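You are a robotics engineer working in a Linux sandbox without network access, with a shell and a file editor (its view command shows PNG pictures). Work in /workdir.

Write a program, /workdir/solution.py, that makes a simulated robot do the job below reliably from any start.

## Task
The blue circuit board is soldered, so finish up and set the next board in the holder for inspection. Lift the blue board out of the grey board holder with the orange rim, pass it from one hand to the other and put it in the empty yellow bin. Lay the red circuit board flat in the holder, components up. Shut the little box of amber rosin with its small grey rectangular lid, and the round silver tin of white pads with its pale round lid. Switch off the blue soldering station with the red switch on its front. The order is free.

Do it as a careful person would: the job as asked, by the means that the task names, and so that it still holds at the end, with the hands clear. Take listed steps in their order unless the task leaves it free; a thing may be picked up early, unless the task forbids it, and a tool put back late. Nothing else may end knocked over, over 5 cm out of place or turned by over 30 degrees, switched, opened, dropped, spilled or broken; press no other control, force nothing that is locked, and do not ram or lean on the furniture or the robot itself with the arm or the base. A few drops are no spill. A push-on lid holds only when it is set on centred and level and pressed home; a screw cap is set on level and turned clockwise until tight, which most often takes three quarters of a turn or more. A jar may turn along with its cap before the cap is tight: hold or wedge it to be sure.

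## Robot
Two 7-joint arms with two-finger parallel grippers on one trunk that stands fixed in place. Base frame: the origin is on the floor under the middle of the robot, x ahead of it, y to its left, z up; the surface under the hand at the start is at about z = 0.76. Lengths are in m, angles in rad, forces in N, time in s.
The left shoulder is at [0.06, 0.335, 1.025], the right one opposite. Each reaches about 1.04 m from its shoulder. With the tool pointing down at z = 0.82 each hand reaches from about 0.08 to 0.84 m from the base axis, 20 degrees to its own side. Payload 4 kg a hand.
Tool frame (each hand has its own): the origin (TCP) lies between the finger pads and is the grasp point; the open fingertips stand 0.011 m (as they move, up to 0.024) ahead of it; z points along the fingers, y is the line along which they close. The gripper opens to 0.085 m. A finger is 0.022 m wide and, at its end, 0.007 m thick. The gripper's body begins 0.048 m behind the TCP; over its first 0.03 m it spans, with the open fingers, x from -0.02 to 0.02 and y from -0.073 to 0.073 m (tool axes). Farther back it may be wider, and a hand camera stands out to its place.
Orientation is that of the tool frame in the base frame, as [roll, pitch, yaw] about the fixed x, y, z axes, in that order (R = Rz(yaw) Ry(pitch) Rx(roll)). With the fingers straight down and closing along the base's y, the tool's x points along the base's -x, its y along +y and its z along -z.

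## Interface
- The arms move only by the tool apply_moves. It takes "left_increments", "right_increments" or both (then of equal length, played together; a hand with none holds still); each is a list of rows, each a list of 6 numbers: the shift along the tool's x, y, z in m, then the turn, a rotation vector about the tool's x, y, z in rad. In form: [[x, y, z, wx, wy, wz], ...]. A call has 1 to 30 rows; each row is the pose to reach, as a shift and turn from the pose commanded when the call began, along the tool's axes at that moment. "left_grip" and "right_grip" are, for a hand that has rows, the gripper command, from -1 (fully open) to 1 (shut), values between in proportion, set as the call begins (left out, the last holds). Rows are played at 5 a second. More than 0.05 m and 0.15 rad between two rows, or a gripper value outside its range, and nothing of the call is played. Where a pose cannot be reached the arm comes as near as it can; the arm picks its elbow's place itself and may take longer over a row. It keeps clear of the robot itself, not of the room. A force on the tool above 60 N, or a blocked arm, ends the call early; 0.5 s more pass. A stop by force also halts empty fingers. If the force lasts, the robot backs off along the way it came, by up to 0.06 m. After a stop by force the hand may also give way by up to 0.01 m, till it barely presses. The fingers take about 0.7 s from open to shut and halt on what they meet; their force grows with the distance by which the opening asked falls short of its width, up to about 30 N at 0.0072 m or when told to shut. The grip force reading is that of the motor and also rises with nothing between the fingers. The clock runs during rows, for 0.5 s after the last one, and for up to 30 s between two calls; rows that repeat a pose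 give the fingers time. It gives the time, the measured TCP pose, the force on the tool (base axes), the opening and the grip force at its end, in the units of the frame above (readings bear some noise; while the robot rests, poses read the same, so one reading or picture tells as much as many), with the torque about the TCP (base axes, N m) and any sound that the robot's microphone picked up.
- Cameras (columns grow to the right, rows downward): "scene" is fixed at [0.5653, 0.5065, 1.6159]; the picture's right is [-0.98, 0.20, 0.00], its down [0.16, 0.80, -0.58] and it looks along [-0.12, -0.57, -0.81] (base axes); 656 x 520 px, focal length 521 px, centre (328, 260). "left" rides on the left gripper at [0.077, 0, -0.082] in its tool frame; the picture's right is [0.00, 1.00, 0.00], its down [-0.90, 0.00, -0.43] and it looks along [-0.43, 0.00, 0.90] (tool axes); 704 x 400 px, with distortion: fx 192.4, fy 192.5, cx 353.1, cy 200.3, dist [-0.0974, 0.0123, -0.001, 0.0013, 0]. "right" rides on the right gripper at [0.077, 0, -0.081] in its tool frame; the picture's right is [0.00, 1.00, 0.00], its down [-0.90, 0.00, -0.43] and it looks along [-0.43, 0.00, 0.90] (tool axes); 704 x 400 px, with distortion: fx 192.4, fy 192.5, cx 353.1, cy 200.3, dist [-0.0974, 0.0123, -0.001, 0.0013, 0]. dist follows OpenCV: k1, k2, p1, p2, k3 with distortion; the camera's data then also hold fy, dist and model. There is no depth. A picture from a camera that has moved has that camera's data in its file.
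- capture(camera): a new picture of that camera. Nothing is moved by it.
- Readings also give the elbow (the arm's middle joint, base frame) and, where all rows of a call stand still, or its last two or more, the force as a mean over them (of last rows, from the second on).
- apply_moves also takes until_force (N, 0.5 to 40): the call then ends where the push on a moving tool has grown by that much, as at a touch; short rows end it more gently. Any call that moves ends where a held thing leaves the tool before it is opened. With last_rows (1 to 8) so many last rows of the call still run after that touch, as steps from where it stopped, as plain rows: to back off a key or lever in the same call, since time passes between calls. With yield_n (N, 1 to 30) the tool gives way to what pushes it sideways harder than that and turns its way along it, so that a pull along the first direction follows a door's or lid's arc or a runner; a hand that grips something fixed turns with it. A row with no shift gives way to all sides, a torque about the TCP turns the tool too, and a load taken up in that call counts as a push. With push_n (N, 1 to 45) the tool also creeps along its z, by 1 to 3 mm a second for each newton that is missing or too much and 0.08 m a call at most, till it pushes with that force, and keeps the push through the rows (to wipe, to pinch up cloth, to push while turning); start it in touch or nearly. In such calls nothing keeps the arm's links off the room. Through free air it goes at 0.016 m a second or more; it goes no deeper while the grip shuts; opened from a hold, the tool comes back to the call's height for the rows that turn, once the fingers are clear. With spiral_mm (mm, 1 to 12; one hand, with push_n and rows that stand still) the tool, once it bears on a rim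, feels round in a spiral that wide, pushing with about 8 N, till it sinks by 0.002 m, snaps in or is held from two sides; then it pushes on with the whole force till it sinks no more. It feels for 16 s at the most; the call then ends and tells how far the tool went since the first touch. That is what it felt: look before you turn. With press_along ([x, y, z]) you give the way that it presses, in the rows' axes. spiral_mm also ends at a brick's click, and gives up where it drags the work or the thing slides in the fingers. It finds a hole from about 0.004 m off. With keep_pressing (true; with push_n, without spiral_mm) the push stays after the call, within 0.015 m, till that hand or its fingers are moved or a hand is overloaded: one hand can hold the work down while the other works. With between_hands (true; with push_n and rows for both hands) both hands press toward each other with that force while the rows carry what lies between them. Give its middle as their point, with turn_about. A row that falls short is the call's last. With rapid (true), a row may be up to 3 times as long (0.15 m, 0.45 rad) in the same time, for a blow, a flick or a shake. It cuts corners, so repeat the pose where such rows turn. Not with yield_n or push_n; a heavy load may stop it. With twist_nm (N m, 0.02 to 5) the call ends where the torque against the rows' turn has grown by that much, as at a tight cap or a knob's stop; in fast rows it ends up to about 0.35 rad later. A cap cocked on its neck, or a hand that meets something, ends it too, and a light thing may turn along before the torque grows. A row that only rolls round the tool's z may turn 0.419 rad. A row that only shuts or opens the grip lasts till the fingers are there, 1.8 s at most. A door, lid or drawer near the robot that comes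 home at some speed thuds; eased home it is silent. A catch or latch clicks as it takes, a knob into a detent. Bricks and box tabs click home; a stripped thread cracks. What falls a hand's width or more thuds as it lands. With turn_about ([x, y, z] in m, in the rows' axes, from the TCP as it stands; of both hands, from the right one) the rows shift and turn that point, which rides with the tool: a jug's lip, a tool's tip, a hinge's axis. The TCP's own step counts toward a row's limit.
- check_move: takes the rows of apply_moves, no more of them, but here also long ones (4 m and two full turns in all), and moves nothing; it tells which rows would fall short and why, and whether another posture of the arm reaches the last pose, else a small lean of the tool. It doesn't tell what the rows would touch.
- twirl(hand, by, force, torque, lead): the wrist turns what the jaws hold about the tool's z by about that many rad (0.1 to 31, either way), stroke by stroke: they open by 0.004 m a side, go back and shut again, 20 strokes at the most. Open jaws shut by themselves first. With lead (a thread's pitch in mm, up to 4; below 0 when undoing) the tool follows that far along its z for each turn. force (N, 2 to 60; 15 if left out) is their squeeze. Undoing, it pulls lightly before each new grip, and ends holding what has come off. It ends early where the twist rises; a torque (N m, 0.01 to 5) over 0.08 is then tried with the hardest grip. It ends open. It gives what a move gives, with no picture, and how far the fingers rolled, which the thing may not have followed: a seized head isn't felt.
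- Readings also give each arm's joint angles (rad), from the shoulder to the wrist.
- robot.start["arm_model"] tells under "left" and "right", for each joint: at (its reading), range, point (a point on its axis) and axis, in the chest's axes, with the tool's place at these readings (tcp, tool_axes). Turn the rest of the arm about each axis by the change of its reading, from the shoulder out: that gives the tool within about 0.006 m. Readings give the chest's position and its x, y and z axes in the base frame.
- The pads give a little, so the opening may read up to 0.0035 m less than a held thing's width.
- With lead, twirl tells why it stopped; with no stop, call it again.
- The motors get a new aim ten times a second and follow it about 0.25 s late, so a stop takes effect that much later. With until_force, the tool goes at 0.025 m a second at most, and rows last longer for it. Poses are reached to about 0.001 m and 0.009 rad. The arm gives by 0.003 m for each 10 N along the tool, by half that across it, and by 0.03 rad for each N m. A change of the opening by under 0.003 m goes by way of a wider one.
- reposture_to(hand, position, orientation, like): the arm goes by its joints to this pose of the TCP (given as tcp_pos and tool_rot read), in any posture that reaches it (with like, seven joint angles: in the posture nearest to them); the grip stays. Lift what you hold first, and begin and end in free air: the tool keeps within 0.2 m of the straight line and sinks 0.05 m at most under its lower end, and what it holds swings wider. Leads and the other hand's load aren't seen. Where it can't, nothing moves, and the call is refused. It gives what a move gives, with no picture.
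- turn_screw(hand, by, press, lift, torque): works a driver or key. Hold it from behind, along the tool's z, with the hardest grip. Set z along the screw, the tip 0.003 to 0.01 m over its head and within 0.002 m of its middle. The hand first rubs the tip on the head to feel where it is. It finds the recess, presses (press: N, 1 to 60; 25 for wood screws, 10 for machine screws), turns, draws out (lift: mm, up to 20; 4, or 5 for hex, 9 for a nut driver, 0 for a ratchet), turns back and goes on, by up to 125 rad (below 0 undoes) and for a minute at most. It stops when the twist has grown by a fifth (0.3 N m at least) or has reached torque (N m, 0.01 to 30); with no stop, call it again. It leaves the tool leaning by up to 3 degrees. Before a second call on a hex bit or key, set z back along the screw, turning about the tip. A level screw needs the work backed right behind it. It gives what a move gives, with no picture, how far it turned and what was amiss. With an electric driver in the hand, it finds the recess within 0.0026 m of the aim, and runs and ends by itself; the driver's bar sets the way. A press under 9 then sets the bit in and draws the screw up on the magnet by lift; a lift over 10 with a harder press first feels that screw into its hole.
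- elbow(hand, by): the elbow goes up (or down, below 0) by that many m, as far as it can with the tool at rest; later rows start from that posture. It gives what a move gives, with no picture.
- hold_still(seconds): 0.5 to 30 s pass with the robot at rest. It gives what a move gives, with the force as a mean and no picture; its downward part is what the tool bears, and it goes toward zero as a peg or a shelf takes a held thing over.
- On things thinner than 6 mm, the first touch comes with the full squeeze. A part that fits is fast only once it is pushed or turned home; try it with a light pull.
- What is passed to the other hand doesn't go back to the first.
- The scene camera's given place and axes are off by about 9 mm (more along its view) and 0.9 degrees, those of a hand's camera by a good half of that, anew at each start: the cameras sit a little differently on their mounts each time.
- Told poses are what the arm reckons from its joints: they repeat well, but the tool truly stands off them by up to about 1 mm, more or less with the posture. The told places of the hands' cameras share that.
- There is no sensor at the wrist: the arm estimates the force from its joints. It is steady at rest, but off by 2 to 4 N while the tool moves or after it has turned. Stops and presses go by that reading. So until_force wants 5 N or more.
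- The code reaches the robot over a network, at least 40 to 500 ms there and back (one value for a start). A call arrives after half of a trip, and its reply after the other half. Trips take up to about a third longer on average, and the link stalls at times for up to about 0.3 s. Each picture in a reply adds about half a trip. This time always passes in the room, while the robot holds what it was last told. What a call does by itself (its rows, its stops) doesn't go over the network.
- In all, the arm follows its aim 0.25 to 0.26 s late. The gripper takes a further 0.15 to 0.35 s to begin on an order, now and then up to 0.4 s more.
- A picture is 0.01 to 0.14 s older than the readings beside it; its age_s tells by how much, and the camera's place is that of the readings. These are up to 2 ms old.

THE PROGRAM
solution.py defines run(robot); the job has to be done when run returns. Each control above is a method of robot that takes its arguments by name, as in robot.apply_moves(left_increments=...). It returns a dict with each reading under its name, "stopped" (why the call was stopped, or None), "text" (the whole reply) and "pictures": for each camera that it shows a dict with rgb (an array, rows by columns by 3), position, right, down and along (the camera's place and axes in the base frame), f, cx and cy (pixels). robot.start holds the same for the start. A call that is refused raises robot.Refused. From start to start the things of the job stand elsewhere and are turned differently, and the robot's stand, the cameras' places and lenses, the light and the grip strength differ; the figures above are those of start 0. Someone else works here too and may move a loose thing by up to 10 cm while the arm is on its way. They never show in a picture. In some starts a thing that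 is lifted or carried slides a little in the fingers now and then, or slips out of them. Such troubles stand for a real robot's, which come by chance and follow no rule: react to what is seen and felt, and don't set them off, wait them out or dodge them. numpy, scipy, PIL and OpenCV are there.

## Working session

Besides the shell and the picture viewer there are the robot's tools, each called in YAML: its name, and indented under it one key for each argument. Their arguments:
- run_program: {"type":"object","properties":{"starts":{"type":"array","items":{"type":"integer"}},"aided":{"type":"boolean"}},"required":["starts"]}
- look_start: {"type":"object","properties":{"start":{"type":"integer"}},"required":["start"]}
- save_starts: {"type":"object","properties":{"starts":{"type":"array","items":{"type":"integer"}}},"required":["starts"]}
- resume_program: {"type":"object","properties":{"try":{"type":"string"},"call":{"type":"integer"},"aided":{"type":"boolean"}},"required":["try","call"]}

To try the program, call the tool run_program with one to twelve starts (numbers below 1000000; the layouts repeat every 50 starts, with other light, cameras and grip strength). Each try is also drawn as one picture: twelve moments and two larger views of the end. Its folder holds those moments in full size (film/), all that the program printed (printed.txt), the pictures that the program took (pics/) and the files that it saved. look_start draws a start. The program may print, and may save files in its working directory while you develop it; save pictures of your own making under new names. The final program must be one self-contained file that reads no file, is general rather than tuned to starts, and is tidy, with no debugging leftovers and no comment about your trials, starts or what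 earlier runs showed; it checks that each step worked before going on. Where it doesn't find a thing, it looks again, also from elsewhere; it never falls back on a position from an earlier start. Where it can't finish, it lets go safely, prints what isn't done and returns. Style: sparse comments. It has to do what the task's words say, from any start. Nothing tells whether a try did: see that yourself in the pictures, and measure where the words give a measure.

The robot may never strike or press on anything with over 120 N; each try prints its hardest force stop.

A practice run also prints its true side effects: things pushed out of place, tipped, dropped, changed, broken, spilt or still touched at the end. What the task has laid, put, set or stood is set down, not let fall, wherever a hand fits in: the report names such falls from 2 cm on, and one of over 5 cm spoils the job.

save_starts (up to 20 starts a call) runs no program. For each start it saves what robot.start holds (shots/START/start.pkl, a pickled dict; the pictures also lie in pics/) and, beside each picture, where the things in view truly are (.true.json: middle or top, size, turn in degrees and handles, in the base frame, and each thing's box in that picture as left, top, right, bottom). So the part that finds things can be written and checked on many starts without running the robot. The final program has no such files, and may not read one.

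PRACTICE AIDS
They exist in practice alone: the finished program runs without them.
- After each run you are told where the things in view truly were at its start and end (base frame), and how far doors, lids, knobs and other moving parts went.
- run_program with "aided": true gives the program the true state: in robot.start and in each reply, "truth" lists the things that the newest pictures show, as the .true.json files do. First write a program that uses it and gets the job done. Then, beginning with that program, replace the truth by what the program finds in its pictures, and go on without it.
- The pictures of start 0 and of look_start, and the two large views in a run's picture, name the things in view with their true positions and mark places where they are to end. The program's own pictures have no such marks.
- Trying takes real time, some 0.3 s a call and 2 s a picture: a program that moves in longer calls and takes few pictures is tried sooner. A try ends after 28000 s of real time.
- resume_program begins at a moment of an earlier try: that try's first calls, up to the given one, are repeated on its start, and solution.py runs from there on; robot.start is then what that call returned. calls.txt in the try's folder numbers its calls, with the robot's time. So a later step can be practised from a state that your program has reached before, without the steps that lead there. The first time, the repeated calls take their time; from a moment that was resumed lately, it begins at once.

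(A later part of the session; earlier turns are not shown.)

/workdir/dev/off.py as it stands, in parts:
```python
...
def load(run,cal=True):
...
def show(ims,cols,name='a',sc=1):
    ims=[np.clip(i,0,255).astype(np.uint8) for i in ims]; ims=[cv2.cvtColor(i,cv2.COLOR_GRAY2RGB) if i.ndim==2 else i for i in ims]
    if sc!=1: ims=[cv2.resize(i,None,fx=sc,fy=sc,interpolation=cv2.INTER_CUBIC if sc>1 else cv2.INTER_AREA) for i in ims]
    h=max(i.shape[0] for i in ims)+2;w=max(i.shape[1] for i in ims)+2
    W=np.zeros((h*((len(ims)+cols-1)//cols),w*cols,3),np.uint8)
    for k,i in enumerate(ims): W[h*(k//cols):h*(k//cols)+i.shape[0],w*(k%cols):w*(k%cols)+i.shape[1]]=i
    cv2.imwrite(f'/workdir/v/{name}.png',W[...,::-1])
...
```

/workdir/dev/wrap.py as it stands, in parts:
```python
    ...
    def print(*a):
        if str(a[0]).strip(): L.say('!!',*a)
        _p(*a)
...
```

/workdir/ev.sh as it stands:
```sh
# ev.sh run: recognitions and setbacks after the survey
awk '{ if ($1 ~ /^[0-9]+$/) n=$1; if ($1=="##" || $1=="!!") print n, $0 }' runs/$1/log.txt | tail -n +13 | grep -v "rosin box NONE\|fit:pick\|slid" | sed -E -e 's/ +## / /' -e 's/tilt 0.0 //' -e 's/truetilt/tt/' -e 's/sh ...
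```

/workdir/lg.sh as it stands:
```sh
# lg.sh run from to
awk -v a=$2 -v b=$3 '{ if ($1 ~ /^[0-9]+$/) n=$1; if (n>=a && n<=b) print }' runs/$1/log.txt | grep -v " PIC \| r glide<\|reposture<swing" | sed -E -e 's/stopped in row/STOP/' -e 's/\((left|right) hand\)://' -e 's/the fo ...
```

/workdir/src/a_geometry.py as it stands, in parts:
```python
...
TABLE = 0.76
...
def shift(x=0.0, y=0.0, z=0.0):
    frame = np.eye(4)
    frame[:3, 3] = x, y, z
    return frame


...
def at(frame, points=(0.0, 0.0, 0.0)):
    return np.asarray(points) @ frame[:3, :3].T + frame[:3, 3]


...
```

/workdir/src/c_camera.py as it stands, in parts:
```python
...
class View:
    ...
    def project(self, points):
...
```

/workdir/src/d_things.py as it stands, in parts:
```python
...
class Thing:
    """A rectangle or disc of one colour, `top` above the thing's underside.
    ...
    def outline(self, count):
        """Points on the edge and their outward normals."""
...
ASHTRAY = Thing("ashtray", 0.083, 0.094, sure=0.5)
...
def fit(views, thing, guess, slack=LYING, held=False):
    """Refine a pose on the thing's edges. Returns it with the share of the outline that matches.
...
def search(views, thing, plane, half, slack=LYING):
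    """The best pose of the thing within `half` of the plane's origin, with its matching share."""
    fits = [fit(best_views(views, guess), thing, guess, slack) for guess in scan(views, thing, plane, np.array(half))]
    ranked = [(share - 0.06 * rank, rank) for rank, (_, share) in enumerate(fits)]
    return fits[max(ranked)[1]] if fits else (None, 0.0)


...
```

```bash
cd /workdir && sh ev.sh 020_start12; echo; sh ev.sh 018_start26; echo; sh ev.sh 025_start21; ls runs/025_start21 runs/020_start12; cat dev/log.py
```

```text
96 rec rosin box 813.1 -180.7 760.0 yaw 104.1 ERR -0.9 0.3 0.5 yaw 2.1 tt 0 1.0
107 rec screwdriver 628.0 78.5 760.1 yaw 82.0 ERR -5.0 -31.5 0.1 yaw 0.0 tt 0 0.75
111 rec screwdriver 627.5 79.5 760.1 yaw 82.2 ERR -5.5 -30.5 0.1 yaw 0.2 tt 0 0.75
130 rec rosin box 761.2 -208.1 760.1 yaw 129.1 ERR -0.8 -0.1 0.6 yaw -0.9 tt 0 1.0
143 rec rosin box 756.7 -159.4 760.1 yaw 149.5 ERR -0.3 -0.4 0.6 yaw -0.5 tt 0 1.0
156 !! shut the rosin box: the right hand did not arrive (out of reach)
166 rec rosin box 755.7 -158.7 760.1 yaw 149.7 ERR -1.3 0.3 0.6 yaw -0.3 tt 0 1.0
170 rec rosin box 756.2 -158.6 759.9 yaw 150.1 ERR -0.8 0.4 0.4 yaw 0.1 tt 0 1.0
174 rec rosin box 756.1 -158.9 760.0 yaw 150.4 ERR -0.9 0.1 0.5 yaw 0.4 tt 0 1.0
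194 rec rosin lid 539.0 -229.4 759.9 yaw 90.2 ERR -1.0 0.6 -0.1 yaw 0.2 tt 0 1.0
210 held rosin lid 635.2 -226.4 800.8 yaw 179.6 tilt 0.3 ERR 0.2 0.6 -0.2 yaw 0.6 tt 0 0.75
210 fit:confirm rosin box 635.6 -202.2 760.5 yaw 179.5 tilt 0.4 ERR -1.4 0.8 1.0 yaw -0.5 tt 0 1.0
229 fit:shut rosin lid 634.9 -202.5 773.4 yaw 179.6 tilt 0.4 ERR -2.1 0.5 0.4 yaw 0.6 tt 0 1.0

95 rec rosin box 813.8 -241.9 760.2 yaw 145.6 ERR -0.2 -2.9 0.7 yaw -0.4 tt 0 0.98
101 rec rosin box 813.4 -241.1 760.0 yaw 147.1 ERR -0.6 -2.1 0.5 yaw 1.1 tt 0 1.0
105 rec rosin box 812.1 -241.1 760.0 yaw 144.5 ERR -1.9 -2.1 0.5 yaw -1.5 tt 0 1.0
125 rec rosin lid 588.5 -281.9 760.1 yaw 89.9 ERR -1.5 -1.9 0.1 yaw -0.1 tt 0 1.0
140 held rosin lid 690.0 -233.4 800.8 yaw 0.1 tilt 0.3 ERR 0.0 -3.4 0.8 yaw -0.9 tt 0 0.53
140 fit:confirm rosin box 693.5 -254.1 760.4 yaw -179.9 tilt 0.1 ERR -1.5 -2.1 0.9 yaw 0.1 tt 0 1.0
159 fit:shut rosin lid 694.4 -252.2 773.6 yaw -179.3 tilt 0.1 ERR -1.6 -2.2 0.6 yaw -0.3 tt 0 1.0

101 rec rosin box 839.5 -307.4 760.0 yaw 154.0 ERR -0.5 -0.4 0.5 yaw 0.0 tt 0 1.0
109 rec ashtray 667.0 -310.6 760.0 yaw 7.3  0.5
117 rec ashtray 671.8 -387.2 760.0 yaw -11.6  0.38
128 rec screwdriver 629.4 77.6 760.1 yaw 81.9 ERR -3.6 -32.4 0.1 yaw -0.1 tt 0 0.75
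132 rec screwdriver 628.9 78.9 760.1 yaw 82.2 ERR -4.1 -31.1 0.1 yaw 0.2 tt 0 0.83
157 rec rosin box 851.1 -263.5 760.0 yaw 167.1 ERR 0.1 -0.5 0.5 yaw 0.1 tt 0 1.0
178 rec rosin box 850.1 -203.3 760.1 yaw 3.4 ERR 0.1 -0.3 0.6 yaw 0.4 tt 0 1.0
199 rec rosin box 845.0 -173.0 760.1 yaw 9.6 ERR -0.0 -0.0 0.6 yaw -0.4 tt 0 1.0
213 rec rosin box 798.7 -213.3 760.1 yaw 136.8 ERR 0.7 -0.3 0.6 yaw -1.2 tt 0 1.0
225 rec rosin box 777.4 -146.7 760.1 yaw 143.4 ERR 0.4 0.3 0.6 yaw 0.4 tt 0 1.0
237 rec rosin box 754.7 -165.1 760.1 yaw 127.4 ERR 0.7 -0.1 0.6 yaw 0.4 tt 0 1.0
256 rec rosin box 754.5 -164.4 760.0 yaw 126.4 ERR 0.5 0.6 0.5 yaw -0.6 tt 0 1.0
260 rec rosin box 754.3 -164.5 760.0 yaw 126.1 ERR 0.3 0.5 0.5 yaw -0.9 tt 0 1.0
267 !! shut the rosin box: the fingers missed the rosin box
280 rec rosin box 758.9 -166.2 760.2 yaw 112.5 ERR -0.1 -0.2 0.7 yaw 0.5 tt 0 1.0
294 rec screwdriver 630.3 79.3 760.1 yaw 81.8 ERR -3.7 -31.7 0.1 yaw -0.2 tt 0 0.77
298 rec screwdriver 630.0 80.5 760.1 yaw 82.0 ERR -4.0 -30.5 0.1 yaw -0.0 tt 0 1.0
317 rec rosin box 720.8 -108.9 760.1 yaw 122.6 ERR -0.2 0.1 0.6 yaw -0.4 tt 0 1.0
336 rec rosin box 721.3 -108.2 760.0 yaw 122.8 ERR 0.3 0.8 0.5 yaw -0.2 tt 0 1.0
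340 rec rosin box 719.9 -107.9 760.1 yaw 123.5 ERR -1.1 1.1 0.6 yaw 0.5 tt 0 0.86
364 rec rosin lid 540.4 -229.6 759.9 yaw 90.1 ERR 0.4 0.4 -0.1 yaw 0.1 tt 0 1.0
379 held rosin lid 623.8 -29.0 799.8 yaw 179.7 tilt 0.2 ERR -0.2 -0.0 -0.2 yaw 0.7 tt 0 0.94
379 fit:confirm rosin box 647.8 -27.4 759.5 yaw -180.0 tilt 0.1 ERR -0.2 0.7 0.0 yaw 0.0 tt 0 1.0
396 fit:shut rosin lid 650.1 -25.4 772.5 yaw 179.9 tilt 0.1 ERR 0.1 1.6 -0.5 yaw -0.1 tt 0 0.96
401 rec ashtray 671.5 -386.7 760.0 yaw -11.3  0.25
409 rec ashtray 670.9 -310.8 760.0 yaw -12.7  0.59
runs/020_start12:
calls.txt
film
film.png
log.txt
mount.pkl
pics
printed.txt
shots.pkl
solution.py

runs/025_start21:
calls.txt
film
film.png
log.txt
pics
printed.txt
shots.pkl
solution.py

import pickle as _pk, sys as _sys, traceback as _tb
class Log:
    def __init__(s, robot):
        s.r=robot; s.start=robot.start; s.Refused=robot.Refused; s.T={}; s.shots=[]; s.state=dict(robot.start); s.n=0; s.note(robot.start)
        s.f=open('log.txt','w')
    def note(s,o):
        for t in o.get('truth') or []: s.T[t['name']]=t
    def say(s,*a):
        s.f.write(' '.join(map(str,a))+'\n'); s.f.flush()
    def true(s,n,say=True):
        t=s.T[n]
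        if say: s.say('   TRUE',n,[t.get(k) for k in('centre','yaw','tilt','foot_top_z','now')])
        return shift(t['centre'][0],t['centre'][1],t['foot_top_z'][0] if 'foot_top_z' in t else t['centre'][2])@turn(z=np.radians(t.get('yaw') or 0))
    def __getattr__(s,name):
        def f(**k):
            s.n+=1
            who='<'.join(x.name for x in _tb.extract_stack()[-2:-8:-1] if x.name not in('call','play','run','<module>','<lambda>','<listcomp>','_run_code','go','attempt','rec','ml','_run_module_code','run_path','main'))
            try: o=getattr(s.r,name)(**k)
            except Exception as e:
                s.say(s.n,who,'REFUSED',e); raise
            s.note(o); s.state.update(o)
            if name=='capture':
                c=k['camera']; p=dict(o['pictures'][c]); p['rgb']=cv2.imencode('.png',np.asarray(p['rgb']))[1]; p.update(cam=c,n=s.n,who=who,truth=dict(s.T),state={a:b for a,b in s.state.items() if a not in('pictures','text','arm_model','truth')})
                s.shots.append(p); s.say(s.n,'PIC',c,who)
            else:
                h=k.get('hand') or ('left' if 'left_increments' in k else 'right')
                ex=[l[:110] for l in o['text'].split('\n') if l.strip() and not l.startswith(('t:','left_','right_','chest','left joints','right joints','truth'))]
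                s.say(s.n,'%.0fs'%o['t'],h[0],who,' '.join('%.1f'%(x*1000) for x in o[h+'_tcp_pos']),'|',*['%.2f'%x for x in o[h+'_tool_rot']],'F',*o[h+'_ft_force'],'w %.1f'%(o[h+'_width']*1000),'q',*['%.1f'%x for x in o[h+'_joint angles']],*ex)
            return o
        return f
    def close(s):
        _pk.dump(s.shots,open('shots.pkl','wb')); s.f.close(); print(' '*3000)
```

```bash
cd /workdir && cat > dev/t10.py <<'E'
exec(open('/workdir/dev/off.py').read())
V=load('runs/025_start21')
ims=[]
for v,c in zip([v for v in V if v.n in(109,117,401,409)],[(.670,-.311),(.672,-.387),(.672,-.387),(.670,-.311)]):
    im=np.clip(v.rgb,0,255).astype(np.uint8).copy()
    pose,sh=fit([v],ASHTRAY,shift(*c,TABLE)); print(v.n,at(pose),sh,at(v.frame))
    for p in v.project(at(pose@shift(z=ASHTRAY.top),ASHTRAY.outline(32)[0])): cv2.circle(im,tuple(np.round(p).astype(int)),1,(255,0,0),-1)
    ims.append(im)
show(ims,2)
E
python3 dev/t10.py
```

```text
109 [ 0.66902938 -0.3109363   0.7599923 ] 0.453125 [ 0.5570554  -0.30363796  0.8992648 ]
117 [ 0.67177397 -0.38721599  0.75999666] 0.59375 [ 0.55925409 -0.38103584  0.89956177]
401 [ 0.67148293 -0.38664139  0.75999657] 0.609375 [ 0.5583698  -0.3794416   0.89908376]
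409 [ 0.6708977  -0.31077295  0.75999736] 0.609375 [ 0.5560708  -0.30344425  0.89928686]
```

View /workdir/v/a.png

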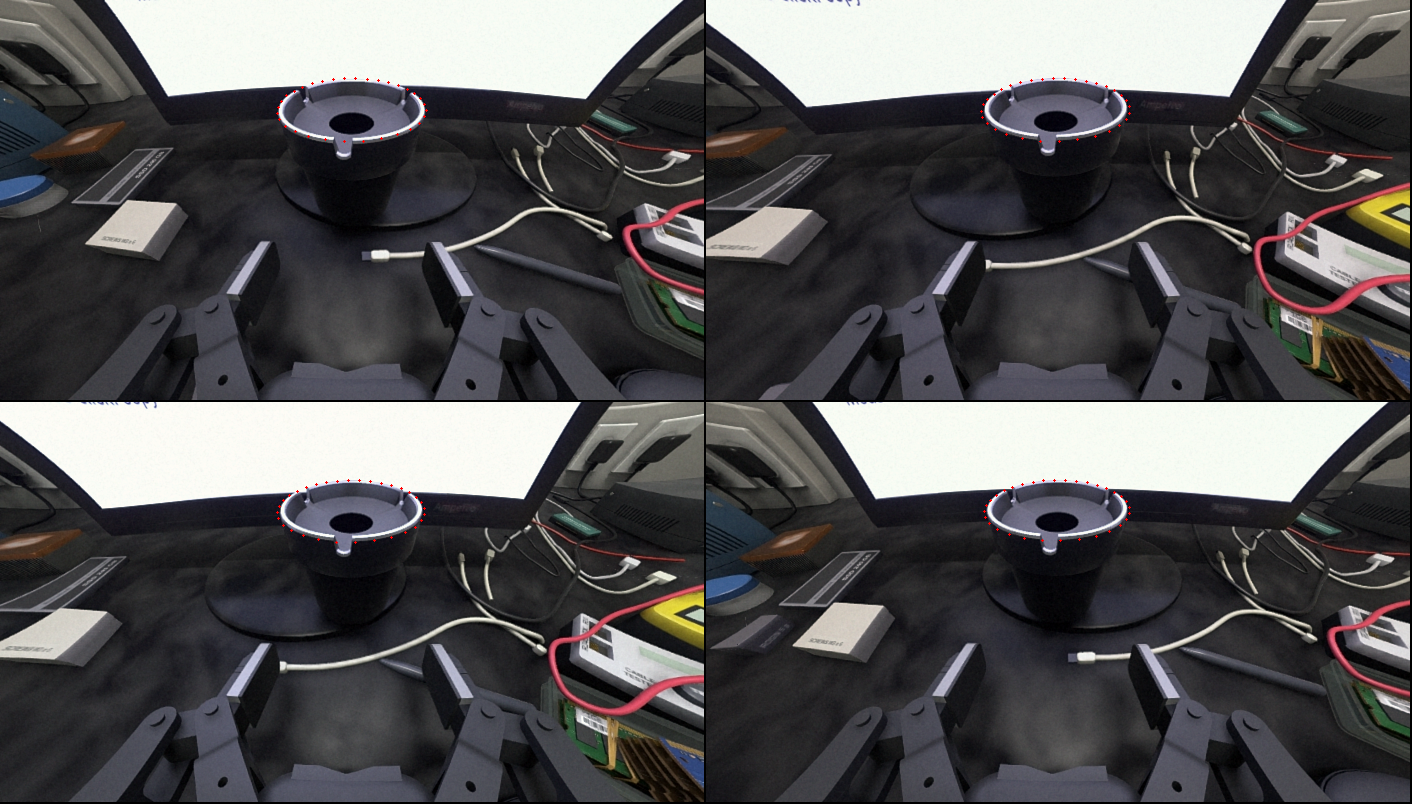

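```bash
cd /workdir && cat > dev/t10.py <<'E'
exec(open('/workdir/dev/off.py').read())
R=[]
for run in('025_start21','025_start9'):
    V=load('runs/'+run); c=[v for v in V if 'ashtray' in v.who]; S=[v for v in V if 'survey' in v.who][:16]
    R.append((S,c))
for d in(0.076,0.078,0.080,0.083):
  for h in(0.092,0.094,0.096,0.098):
    A=Thing("ashtray",d,h,sure=0.5); o=[]
    for S,c in R:
        p,sh=search(S,A,shift(.67,-.31,TABLE),0.1); o.append('%.0f %.0f %.2f'%(*at(p)[:2]*1000,sh))
        for v in c[:2]:
            p,sh=search([v],A,shift(.67,-.35,TABLE),0.09); o.append('%.0f %.0f %.2f'%(*at(p)[:2]*1000,sh) if p is not None else 'none')
    print(d,h,' | '.join(o))
E
python3 dev/t10.py
```

```text
0.076 0.092 673 -308 0.31 | 584 -351 0.24 | 569 -487 0.31 | 662 -303 0.35 | 582 -257 0.30 | 565 -488 0.29
0.076 0.094 658 -292 0.20 | 580 -348 0.29 | 570 -487 0.28 | 658 -301 0.22 | 616 -245 0.23 | 615 -461 0.28
0.076 0.096 665 -310 0.31 | 599 -406 0.39 | 601 -459 0.31 | 667 -312 0.42 | 612 -248 0.30 | 562 -484 0.44
0.076 0.098 664 -309 0.36 | 657 -310 0.58 | 600 -456 0.31 | 665 -309 0.35 | 658 -310 0.55 | 560 -478 0.34
0.078 0.092 670 -314 0.39 | 584 -263 0.28 | 620 -463 0.28 | 670 -313 0.35 | 581 -255 0.22 | 630 -227 0.41
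0.078 0.094 668 -313 0.39 | 602 -411 0.40 | 555 -404 0.41 | 668 -309 0.34 | 614 -245 0.36 | 614 -460 0.33
0.078 0.096 666 -310 0.40 | 662 -310 0.42 | 564 -481 0.31 | 667 -309 0.36 | 611 -248 0.36 | 560 -483 0.44
0.078 0.098 666 -309 0.51 | 657 -310 0.45 | 662 -387 0.41 | 666 -309 0.45 | 658 -310 0.67 | 663 -386 0.58
0.08 0.092 669 -310 0.38 | 580 -349 0.34 | 565 -354 0.47 | 670 -310 0.38 | 617 -242 0.30 | 618 -465 0.36
0.08 0.094 668 -310 0.53 | 601 -411 0.30 | 601 -463 0.36 | 669 -309 0.46 | 614 -245 0.31 | 561 -487 0.28
0.08 0.096 668 -310 0.85 | 662 -310 0.55 | 601 -459 0.36 | 668 -309 0.73 | 663 -310 0.62 | 606 -413 0.31
0.08 0.098 667 -309 0.78 | 656 -310 0.22 | 568 -416 0.27 | 667 -309 0.76 | 658 -310 0.44 | 663 -386 0.39
0.083 0.092 671 -311 0.93 | 603 -416 0.35 | 605 -464 0.22 | 671 -311 0.95 | 616 -242 0.36 | 563 -492 0.38
0.083 0.094 670 -311 0.95 | 667 -311 0.48 | 672 -387 0.61 | 670 -310 0.94 | 668 -311 0.58 | 600 -464 0.27
0.083 0.096 669 -310 0.93 | 662 -310 0.36 | 667 -387 0.30 | 669 -310 0.93 | 663 -310 0.48 | 668 -387 0.44
0.083 0.098 667 -309 0.84 | 592 -406 0.35 | 596 -470 0.41 | 667 -309 0.89 | 656 -310 0.22 | 563 -420 0.32
```

```bash
cd /workdir && sh lg.sh 025_start21 256 268 220; cat pic.py
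```

```text
  ## rec rosin box 754.5 -164.4 760.0 yaw 126.4 tilt 0.0 ERR 0.5 0.6 0.5 yaw -0.6 tt 0 shares [1.0]
258 611s r move<glide<scoop 711.4 -106.6 812.3 | -0.95 -0.94 F 0.8 2.1 -0.6 w 28.9 q 1.1 1.7 1.8 1.0 -0.9 1.3 -1.2
259 612s r grip<scoop<fetch_rosin 711.4 -106.7 812.2 | -0.95 -0.94 F 0.5 1.9 -0.6 w 28.9 q 1.1 1.7 1.8 1.0 -0.9 1.3 -1.2
  ## rec rosin box 754.3 -164.5 760.0 yaw 126.1 tilt 0.0 ERR 0.3 0.5 0.5 yaw -0.9 tt 0 shares [1.0, 0.55]
261 614s r grip<scoop<fetch_rosin 711.4 -106.7 812.2 | -0.95 -0.94 F 0.6 1.6 -0.2 w 28.9 q 1.1 1.7 1.8 1.0 -0.9 1.3 -1.2
263 620s r move<glide<scoop 735.8 -140.0 790.1 | -3.13 -0.95 -0.94 F -4.5 1.5 1.2 w 28.3 q 1.1 1.7 1.8 1.0 -0.9 1.2 -1.2
264 621s r feel<scoop<fetch_rosin 736.5 -140.2 789.2 | -0.95 -0.94 F 0.4 -0.1 -1.1 w 28.3 q 1.1 1.7 1.8 1.0 -0.9 1.2 -1.2 STOP 3  touch
265 622s r move<scoop<fetch_rosin 736.4 -140.1 792.2 | -0.95 -0.94 F 0.0 -0.4 -0.3 w 28.3 q 1.1 1.7 1.8 1.0 -0.9 1.2 -1.2
266 624s r grip<scoop<fetch_rosin 736.4 -140.1 792.1 | -0.95 -0.94 F 0.3 0.5 -0.5 w 0.0 q 1.1 1.7 1.8 1.0 -0.9 1.2 -1.2
267 626s r grip<scoop<fetch_rosin 736.3 -140.1 792.1 | -0.95 -0.94 F -0.2 0.2 -0.3 w 28.9 q 1.1 1.7 1.8 1.0 -0.9 1.2 -1.2
!! shut the rosin box: the fingers missed the rosin box
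268 628s r grip<peer<shut_rosin 736.3 -140.1 792.2 | -0.95 -0.94 F 0.0 0.4 -0.4 w 17.9 q 1.1 1.7 1.8 1.0 -0.9 1.2 -1.2
exec(open('/workdir/dev/off.py').read())
S={s['n']:s for s in pickle.load(open(f'/workdir/runs/{sys.argv[1]}/shots.pkl','rb'))}
g=lambda im:255*(np.clip(im,0,255)/255)**.65
show([g(cv2.imdecode(S[int(n)]['rgb'],1)) if n[0]!='f' else cv2.resize(cv2.imread(glob.glob(f'/workdir/runs/{sys.argv[1]}/film/{int(n[1:]):02d}_*')[0])[...,::-1],(600,450)) for n in sys.argv[2:]],2,'a')
```

```bash
cd /workdir && sh ev.sh 025_start9 | head -30; grep "TRUE cross" runs/025_start9/log.txt; python3 - <<'E'
exec(open('/workdir/dev/off.py').read())
S=pickle.load(open('runs/025_start9/shots.pkl','rb'))
last=None
for s in S:
    t=s['truth'].get('cross screwdriver')
    if t!=last and t: 
        k={a:b for a,b in t.items() if a not in('box','name')}
        if last is None or abs(np.array(t['centre'])-last['centre']).max()>0.004: print(s['n'],s['who'][:30],str(k)[:230])
    last=t or last
E
```

```text
102 rec rosin box 847.9 -299.5 760.0 yaw 82.1 ERR 0.9 -1.5 0.5 yaw -0.9 tt 0 1.0
110 rec ashtray 667.7 -310.7 760.0 yaw -9.6  0.34
118 rec ashtray NONE [0.47, 0.34, 0.33, 0.44, 0.58]
118 !! shut the rosin box: the ashtray is not where it was set down
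131 rec rosin box 847.4 -299.5 760.0 yaw 83.2 ERR 0.4 -1.5 0.5 yaw 0.2 tt 0 1.0
144 rec screwdriver 631.0 83.6 760.1 yaw 82.2 ERR -2.0 -26.4 0.1 yaw 0.2 tt 0 0.75
148 rec screwdriver 629.6 79.2 760.1 yaw 81.8 ERR -3.4 -30.8 0.1 yaw -0.2 tt 0 0.75
173 rec rosin box 858.6 -260.9 760.0 yaw 74.3 ERR 0.6 0.1 0.5 yaw 0.3 tt 0 1.0
186 !! shut the rosin box: the right hand was stopped: stopped in row 17 (right hand): the held thing left the tool; the commanded
186 !! shut the rosin box: there is no room to take the screwdriver
221 rec screwdriver 693.7 -171.0 760.0 yaw -4.6 ERR -29.3 3.0 0.0 yaw -0.6 tt 120 0.89
229 rec screwdriver 693.2 -171.4 759.9 yaw -4.2 ERR -29.8 2.6 -0.1 yaw -0.2 tt 120 0.94
233 rec screwdriver 694.3 -172.0 759.9 yaw -4.4 ERR -28.7 2.0 -0.1 yaw -0.4 tt 120 0.75
268 rec rosin box 864.4 -191.3 760.0 yaw 86.5 ERR 0.4 -0.3 0.5 yaw 0.5 tt 0 1.0
281 rec screwdriver 631.2 76.6 760.1 yaw 82.4 ERR -2.8 -31.4 0.1 yaw 0.4 tt 120 0.75
285 rec screwdriver 630.5 77.8 760.1 yaw 82.7 ERR -3.5 -30.2 0.1 yaw 0.7 tt 120 0.84
310 rec rosin box 857.0 -218.0 760.0 yaw 77.1 ERR 1.0 0.0 0.5 yaw 0.1 tt 0 1.0
331 rec rosin box 846.1 -163.8 760.0 yaw 98.3 ERR 1.1 0.2 0.5 yaw 0.3 tt 0 1.0
345 rec rosin box 803.0 -203.2 760.0 yaw 130.3 ERR -0.0 0.8 0.5 yaw -2.7 tt 0 0.99
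359 rec rosin box 784.3 -136.2 760.0 yaw 109.3 ERR 0.3 0.8 0.5 yaw 1.3 tt 0 1.0
371 rec rosin box 750.0 -162.8 760.0 yaw 126.9 ERR 1.0 0.2 0.5 yaw -0.1 tt 0 1.0
393 rec rosin box 749.9 -163.3 760.0 yaw 127.2 ERR 0.9 -0.3 0.5 yaw 0.2 tt 0 1.0
397 rec rosin box 749.7 -163.2 760.0 yaw 126.0 ERR 0.7 -0.2 0.5 yaw -1.0 tt 0 1.0
421 rec rosin lid 540.5 -229.0 759.9 yaw 90.1 ERR 0.5 1.0 -0.1 yaw 0.1 tt 0 1.0
436 held rosin lid 621.0 -33.9 808.1 yaw 0.4 tilt 0.1 ERR 1.0 0.1 0.1 yaw -0.6 tt 0 0.81
436 fit:confirm rosin box 644.7 -32.8 767.6 yaw 176.1 tilt 0.2 ERR -9.3 1.2 8.1 yaw -0.9 tt 0 0.47
436 rec rosin box 654.8 -33.5 760.0 yaw 177.3 ERR 0.8 0.5 0.5 yaw 0.3 tt 0 1.0
436 !! shut the rosin box: the rosin box is no longer where it was
440 held rosin lid 629.9 -32.0 800.6 yaw -2.6 tilt 0.2 ERR 0.9 0.0 -0.4 yaw -0.6 tt 0 0.91
440 fit:confirm rosin box 654.7 -33.4 759.9 yaw 177.4 ERR 0.7 0.6 0.4 yaw 0.4 tt 0 1.0
   TRUE cross screwdriver [[0.64, 0.108, 0.768], 82.0, 120, [0.756, 0.779], None]
18 look<look_past_load<survey<tak {'centre': [0.633, 0.11, 0.768], 'size': [0.144, 0.018, 0.016], 'yaw': 82.0, 'tilt': 0, 'foot_top_z': [0.76, 0.776]}
164 look<look_past_load<peer<rake< {'centre': [0.676, -0.159, 0.795], 'size': [0.144, 0.018, 0.016], 'yaw': -4.0, 'tilt': 4, 'foot_top_z': [0.786, 0.805]}
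167 look<look_past_load<peer<rake< {'centre': [0.692, -0.07, 0.796], 'size': [0.144, 0.018, 0.016], 'yaw': -4.0, 'tilt': 4, 'foot_top_z': [0.786, 0.806]}
170 look<look_past_load<peer<rake< {'centre': [0.856, -0.038, 0.796], 'size': [0.144, 0.018, 0.016], 'yaw': -4.0, 'tilt': 4, 'foot_top_z': [0.786, 0.806]}
173 look<look_past_load<peer<rake< {'centre': [0.906, -0.042, 0.796], 'size': [0.144, 0.018, 0.016], 'yaw': -4.0, 'tilt': 4, 'foot_top_z': [0.786, 0.806]}
197 look<look_past_load<survey<whe {'centre': [0.723, -0.174, 0.768], 'size': [0.144, 0.018, 0.016], 'yaw': -4.0, 'tilt': 120, 'foot_top_z': [0.756, 0.779]}
259 look<look_past_load<peer<shut_ {'centre': [0.634, 0.108, 0.768], 'size': [0.144, 0.018, 0.016], 'yaw': 82.0, 'tilt': 120, 'foot_top_z': [0.756, 0.779]}
301 look<look_past_load<peer<rake< {'centre': [0.676, -0.158, 0.798], 'size': [0.144, 0.018, 0.016], 'yaw': -4.0, 'tilt': 120, 'foot_top_z': [0.786, 0.81]}
304 look<look_past_load<peer<rake< {'centre': [0.693, -0.07, 0.793], 'size': [0.144, 0.018, 0.016], 'yaw': -5.0, 'tilt': 101, 'foot_top_z': [0.778, 0.808]}
307 look<look_past_load<peer<rake< {'centre': [0.856, -0.038, 0.794], 'size': [0.144, 0.018, 0.016], 'yaw': -5.0, 'tilt': 101, 'foot_top_z': [0.779, 0.809]}
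310 look<look_past_load<peer<rake< {'centre': [0.906, -0.042, 0.794], 'size': [0.144, 0.018, 0.016], 'yaw': -5.0, 'tilt': 101, 'foot_top_z': [0.779, 0.809]}
322 look<look_past_load<peer<rake< {'centre': [0.675, -0.158, 0.794], 'size': [0.144, 0.018, 0.016], 'yaw': -4.0, 'tilt': 92, 'foot_top_z': [0.782, 0.806]}
325 look<look_past_load<peer<rake< {'centre': [0.693, -0.07, 0.794], 'size': [0.144, 0.018, 0.016], 'yaw': -4.0, 'tilt': 92, 'foot_top_z': [0.782, 0.806]}
328 look<look_past_load<peer<rake< {'centre': [0.856, -0.037, 0.795], 'size': [0.144, 0.018, 0.016], 'yaw': -4.0, 'tilt': 92, 'foot_top_z': [0.782, 0.807]}
331 look<look_past_load<peer<rake< {'centre': [0.906, -0.041, 0.795], 'size': [0.144, 0.018, 0.016], 'yaw': -4.0, 'tilt': 92, 'foot_top_z': [0.783, 0.807]}
342 look<look_past_load<peer<rake< {'centre': [0.676, -0.159, 0.794], 'size': [0.144, 0.018, 0.016], 'yaw': -4.0, 'tilt': 90, 'foot_top_z': [0.784, 0.804]}
345 look<look_past_load<peer<rake< {'centre': [0.693, -0.069, 0.794], 'size': [0.144, 0.018, 0.016], 'yaw': -4.0, 'tilt': 90, 'foot_top_z': [0.784, 0.804]}
356 look<look_past_load<peer<rake< {'centre': [0.675, -0.159, 0.792], 'size': [0.144, 0.018, 0.016], 'yaw': -5.0, 'tilt': 90, 'foot_top_z': [0.781, 0.804]}
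359 look<look_past_load<peer<rake< {'centre': [0.693, -0.07, 0.792], 'size': [0.144, 0.018, 0.016], 'yaw': -5.0, 'tilt': 90, 'foot_top_z': [0.781, 0.804]}
368 look<look_past_load<peer<rake< {'centre': [0.675, -0.159, 0.793], 'size': [0.144, 0.018, 0.016], 'yaw': -5.0, 'tilt': 90, 'foot_top_z': [0.783, 0.803]}
371 look<look_past_load<peer<rake< {'centre': [0.692, -0.07, 0.793], 'size': [0.144, 0.018, 0.016], 'yaw': -5.0, 'tilt': 90, 'foot_top_z': [0.783, 0.803]}
393 look<look_past_load<scoop<fetc {'centre': [0.64, 0.108, 0.768], 'size': [0.144, 0.018, 0.016], 'yaw': 82.0, 'tilt': 120, 'foot_top_z': [0.756, 0.779]}
```

```bash
cd /workdir && python3 - <<'E'
exec(open('/workdir/dev/off.py').read())
for run in ('019_start12','020_start12','020_start21','021_start12','022_start12','024_start21','025_start21','025_start9'):
    S=pickle.load(open(f'runs/{run}/shots.pkl','rb'))
    print(run,' '.join('%d:%s/%.1f'%(s['n'],s['truth']['cross screwdriver']['tilt'],s['state']['right_width']*1000) for s in S if 'cross screwdriver' in s['truth'] and s['truth']['cross screwdriver']['centre'][2]>0.775)[:420])
V=load('runs/025_start9')
g=lambda im:255*(np.clip(im,0,255)/255)**.65
show([g(v.rgb[130:330,253:453]) for v in V if v.n in(148,164,285,301,304,342)],3,sc=2)
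E
```

```text
019_start12 
020_start12 127:0/18.0 130:0/18.0 140:0/18.0 143:1/18.0
020_start21 134:0/17.9 137:0/17.9 140:0/17.9 143:0/17.9 154:0/17.9 157:0/17.9 160:0/17.9 163:0/17.9
021_start12 1:1/18.0 2:1/18.0 7:3/18.0 8:3/18.0 9:3/18.0 10:3/18.0 16:8/18.0 17:8/18.0 18:8/18.0 19:8/18.0
022_start12 1:1/18.0 2:1/18.0 8:3/18.0 9:3/18.0 10:3/18.0 11:3/18.0 12:3/18.0 13:3/18.0 22:9/18.0 23:9/18.0 24:9/18.0 25:9/18.0 26:9/18.0 27:9/18.0 33:10/17.5 34:10/17.5 35:10/17.5 36:10/17.5 41:11/17.5 42:11/17.5 43:11/17.5 44:11/17.5 49:30/15.6 50:30/15.6 51:30/15.6 52:30/15.6
024_start21 
025_start21 148:2/17.9 151:2/17.9 154:2/17.9 157:2/17.9 169:1/17.9 172:1/17.9 175:1/17.9 178:1/17.9 190:1/17.9 193:1/17.9 196:1/17.9 199:1/17.9 210:1/17.9 213:1/17.9 222:1/17.9 225:1/17.9 234:2/17.9 237:2/17.9 314:0/17.9 317:0/17.9
025_start9 164:4/18.1 167:4/18.1 170:4/18.1 173:4/18.1 301:120/18.1 304:101/16.6 307:101/16.6 310:101/16.6 322:92/15.5 325:92/15.5 328:92/15.5 331:92/15.5 342:90/15.5 345:90/15.5 356:90/15.5 359:90/15.5 368:90/15.5 371:90/15.5
```

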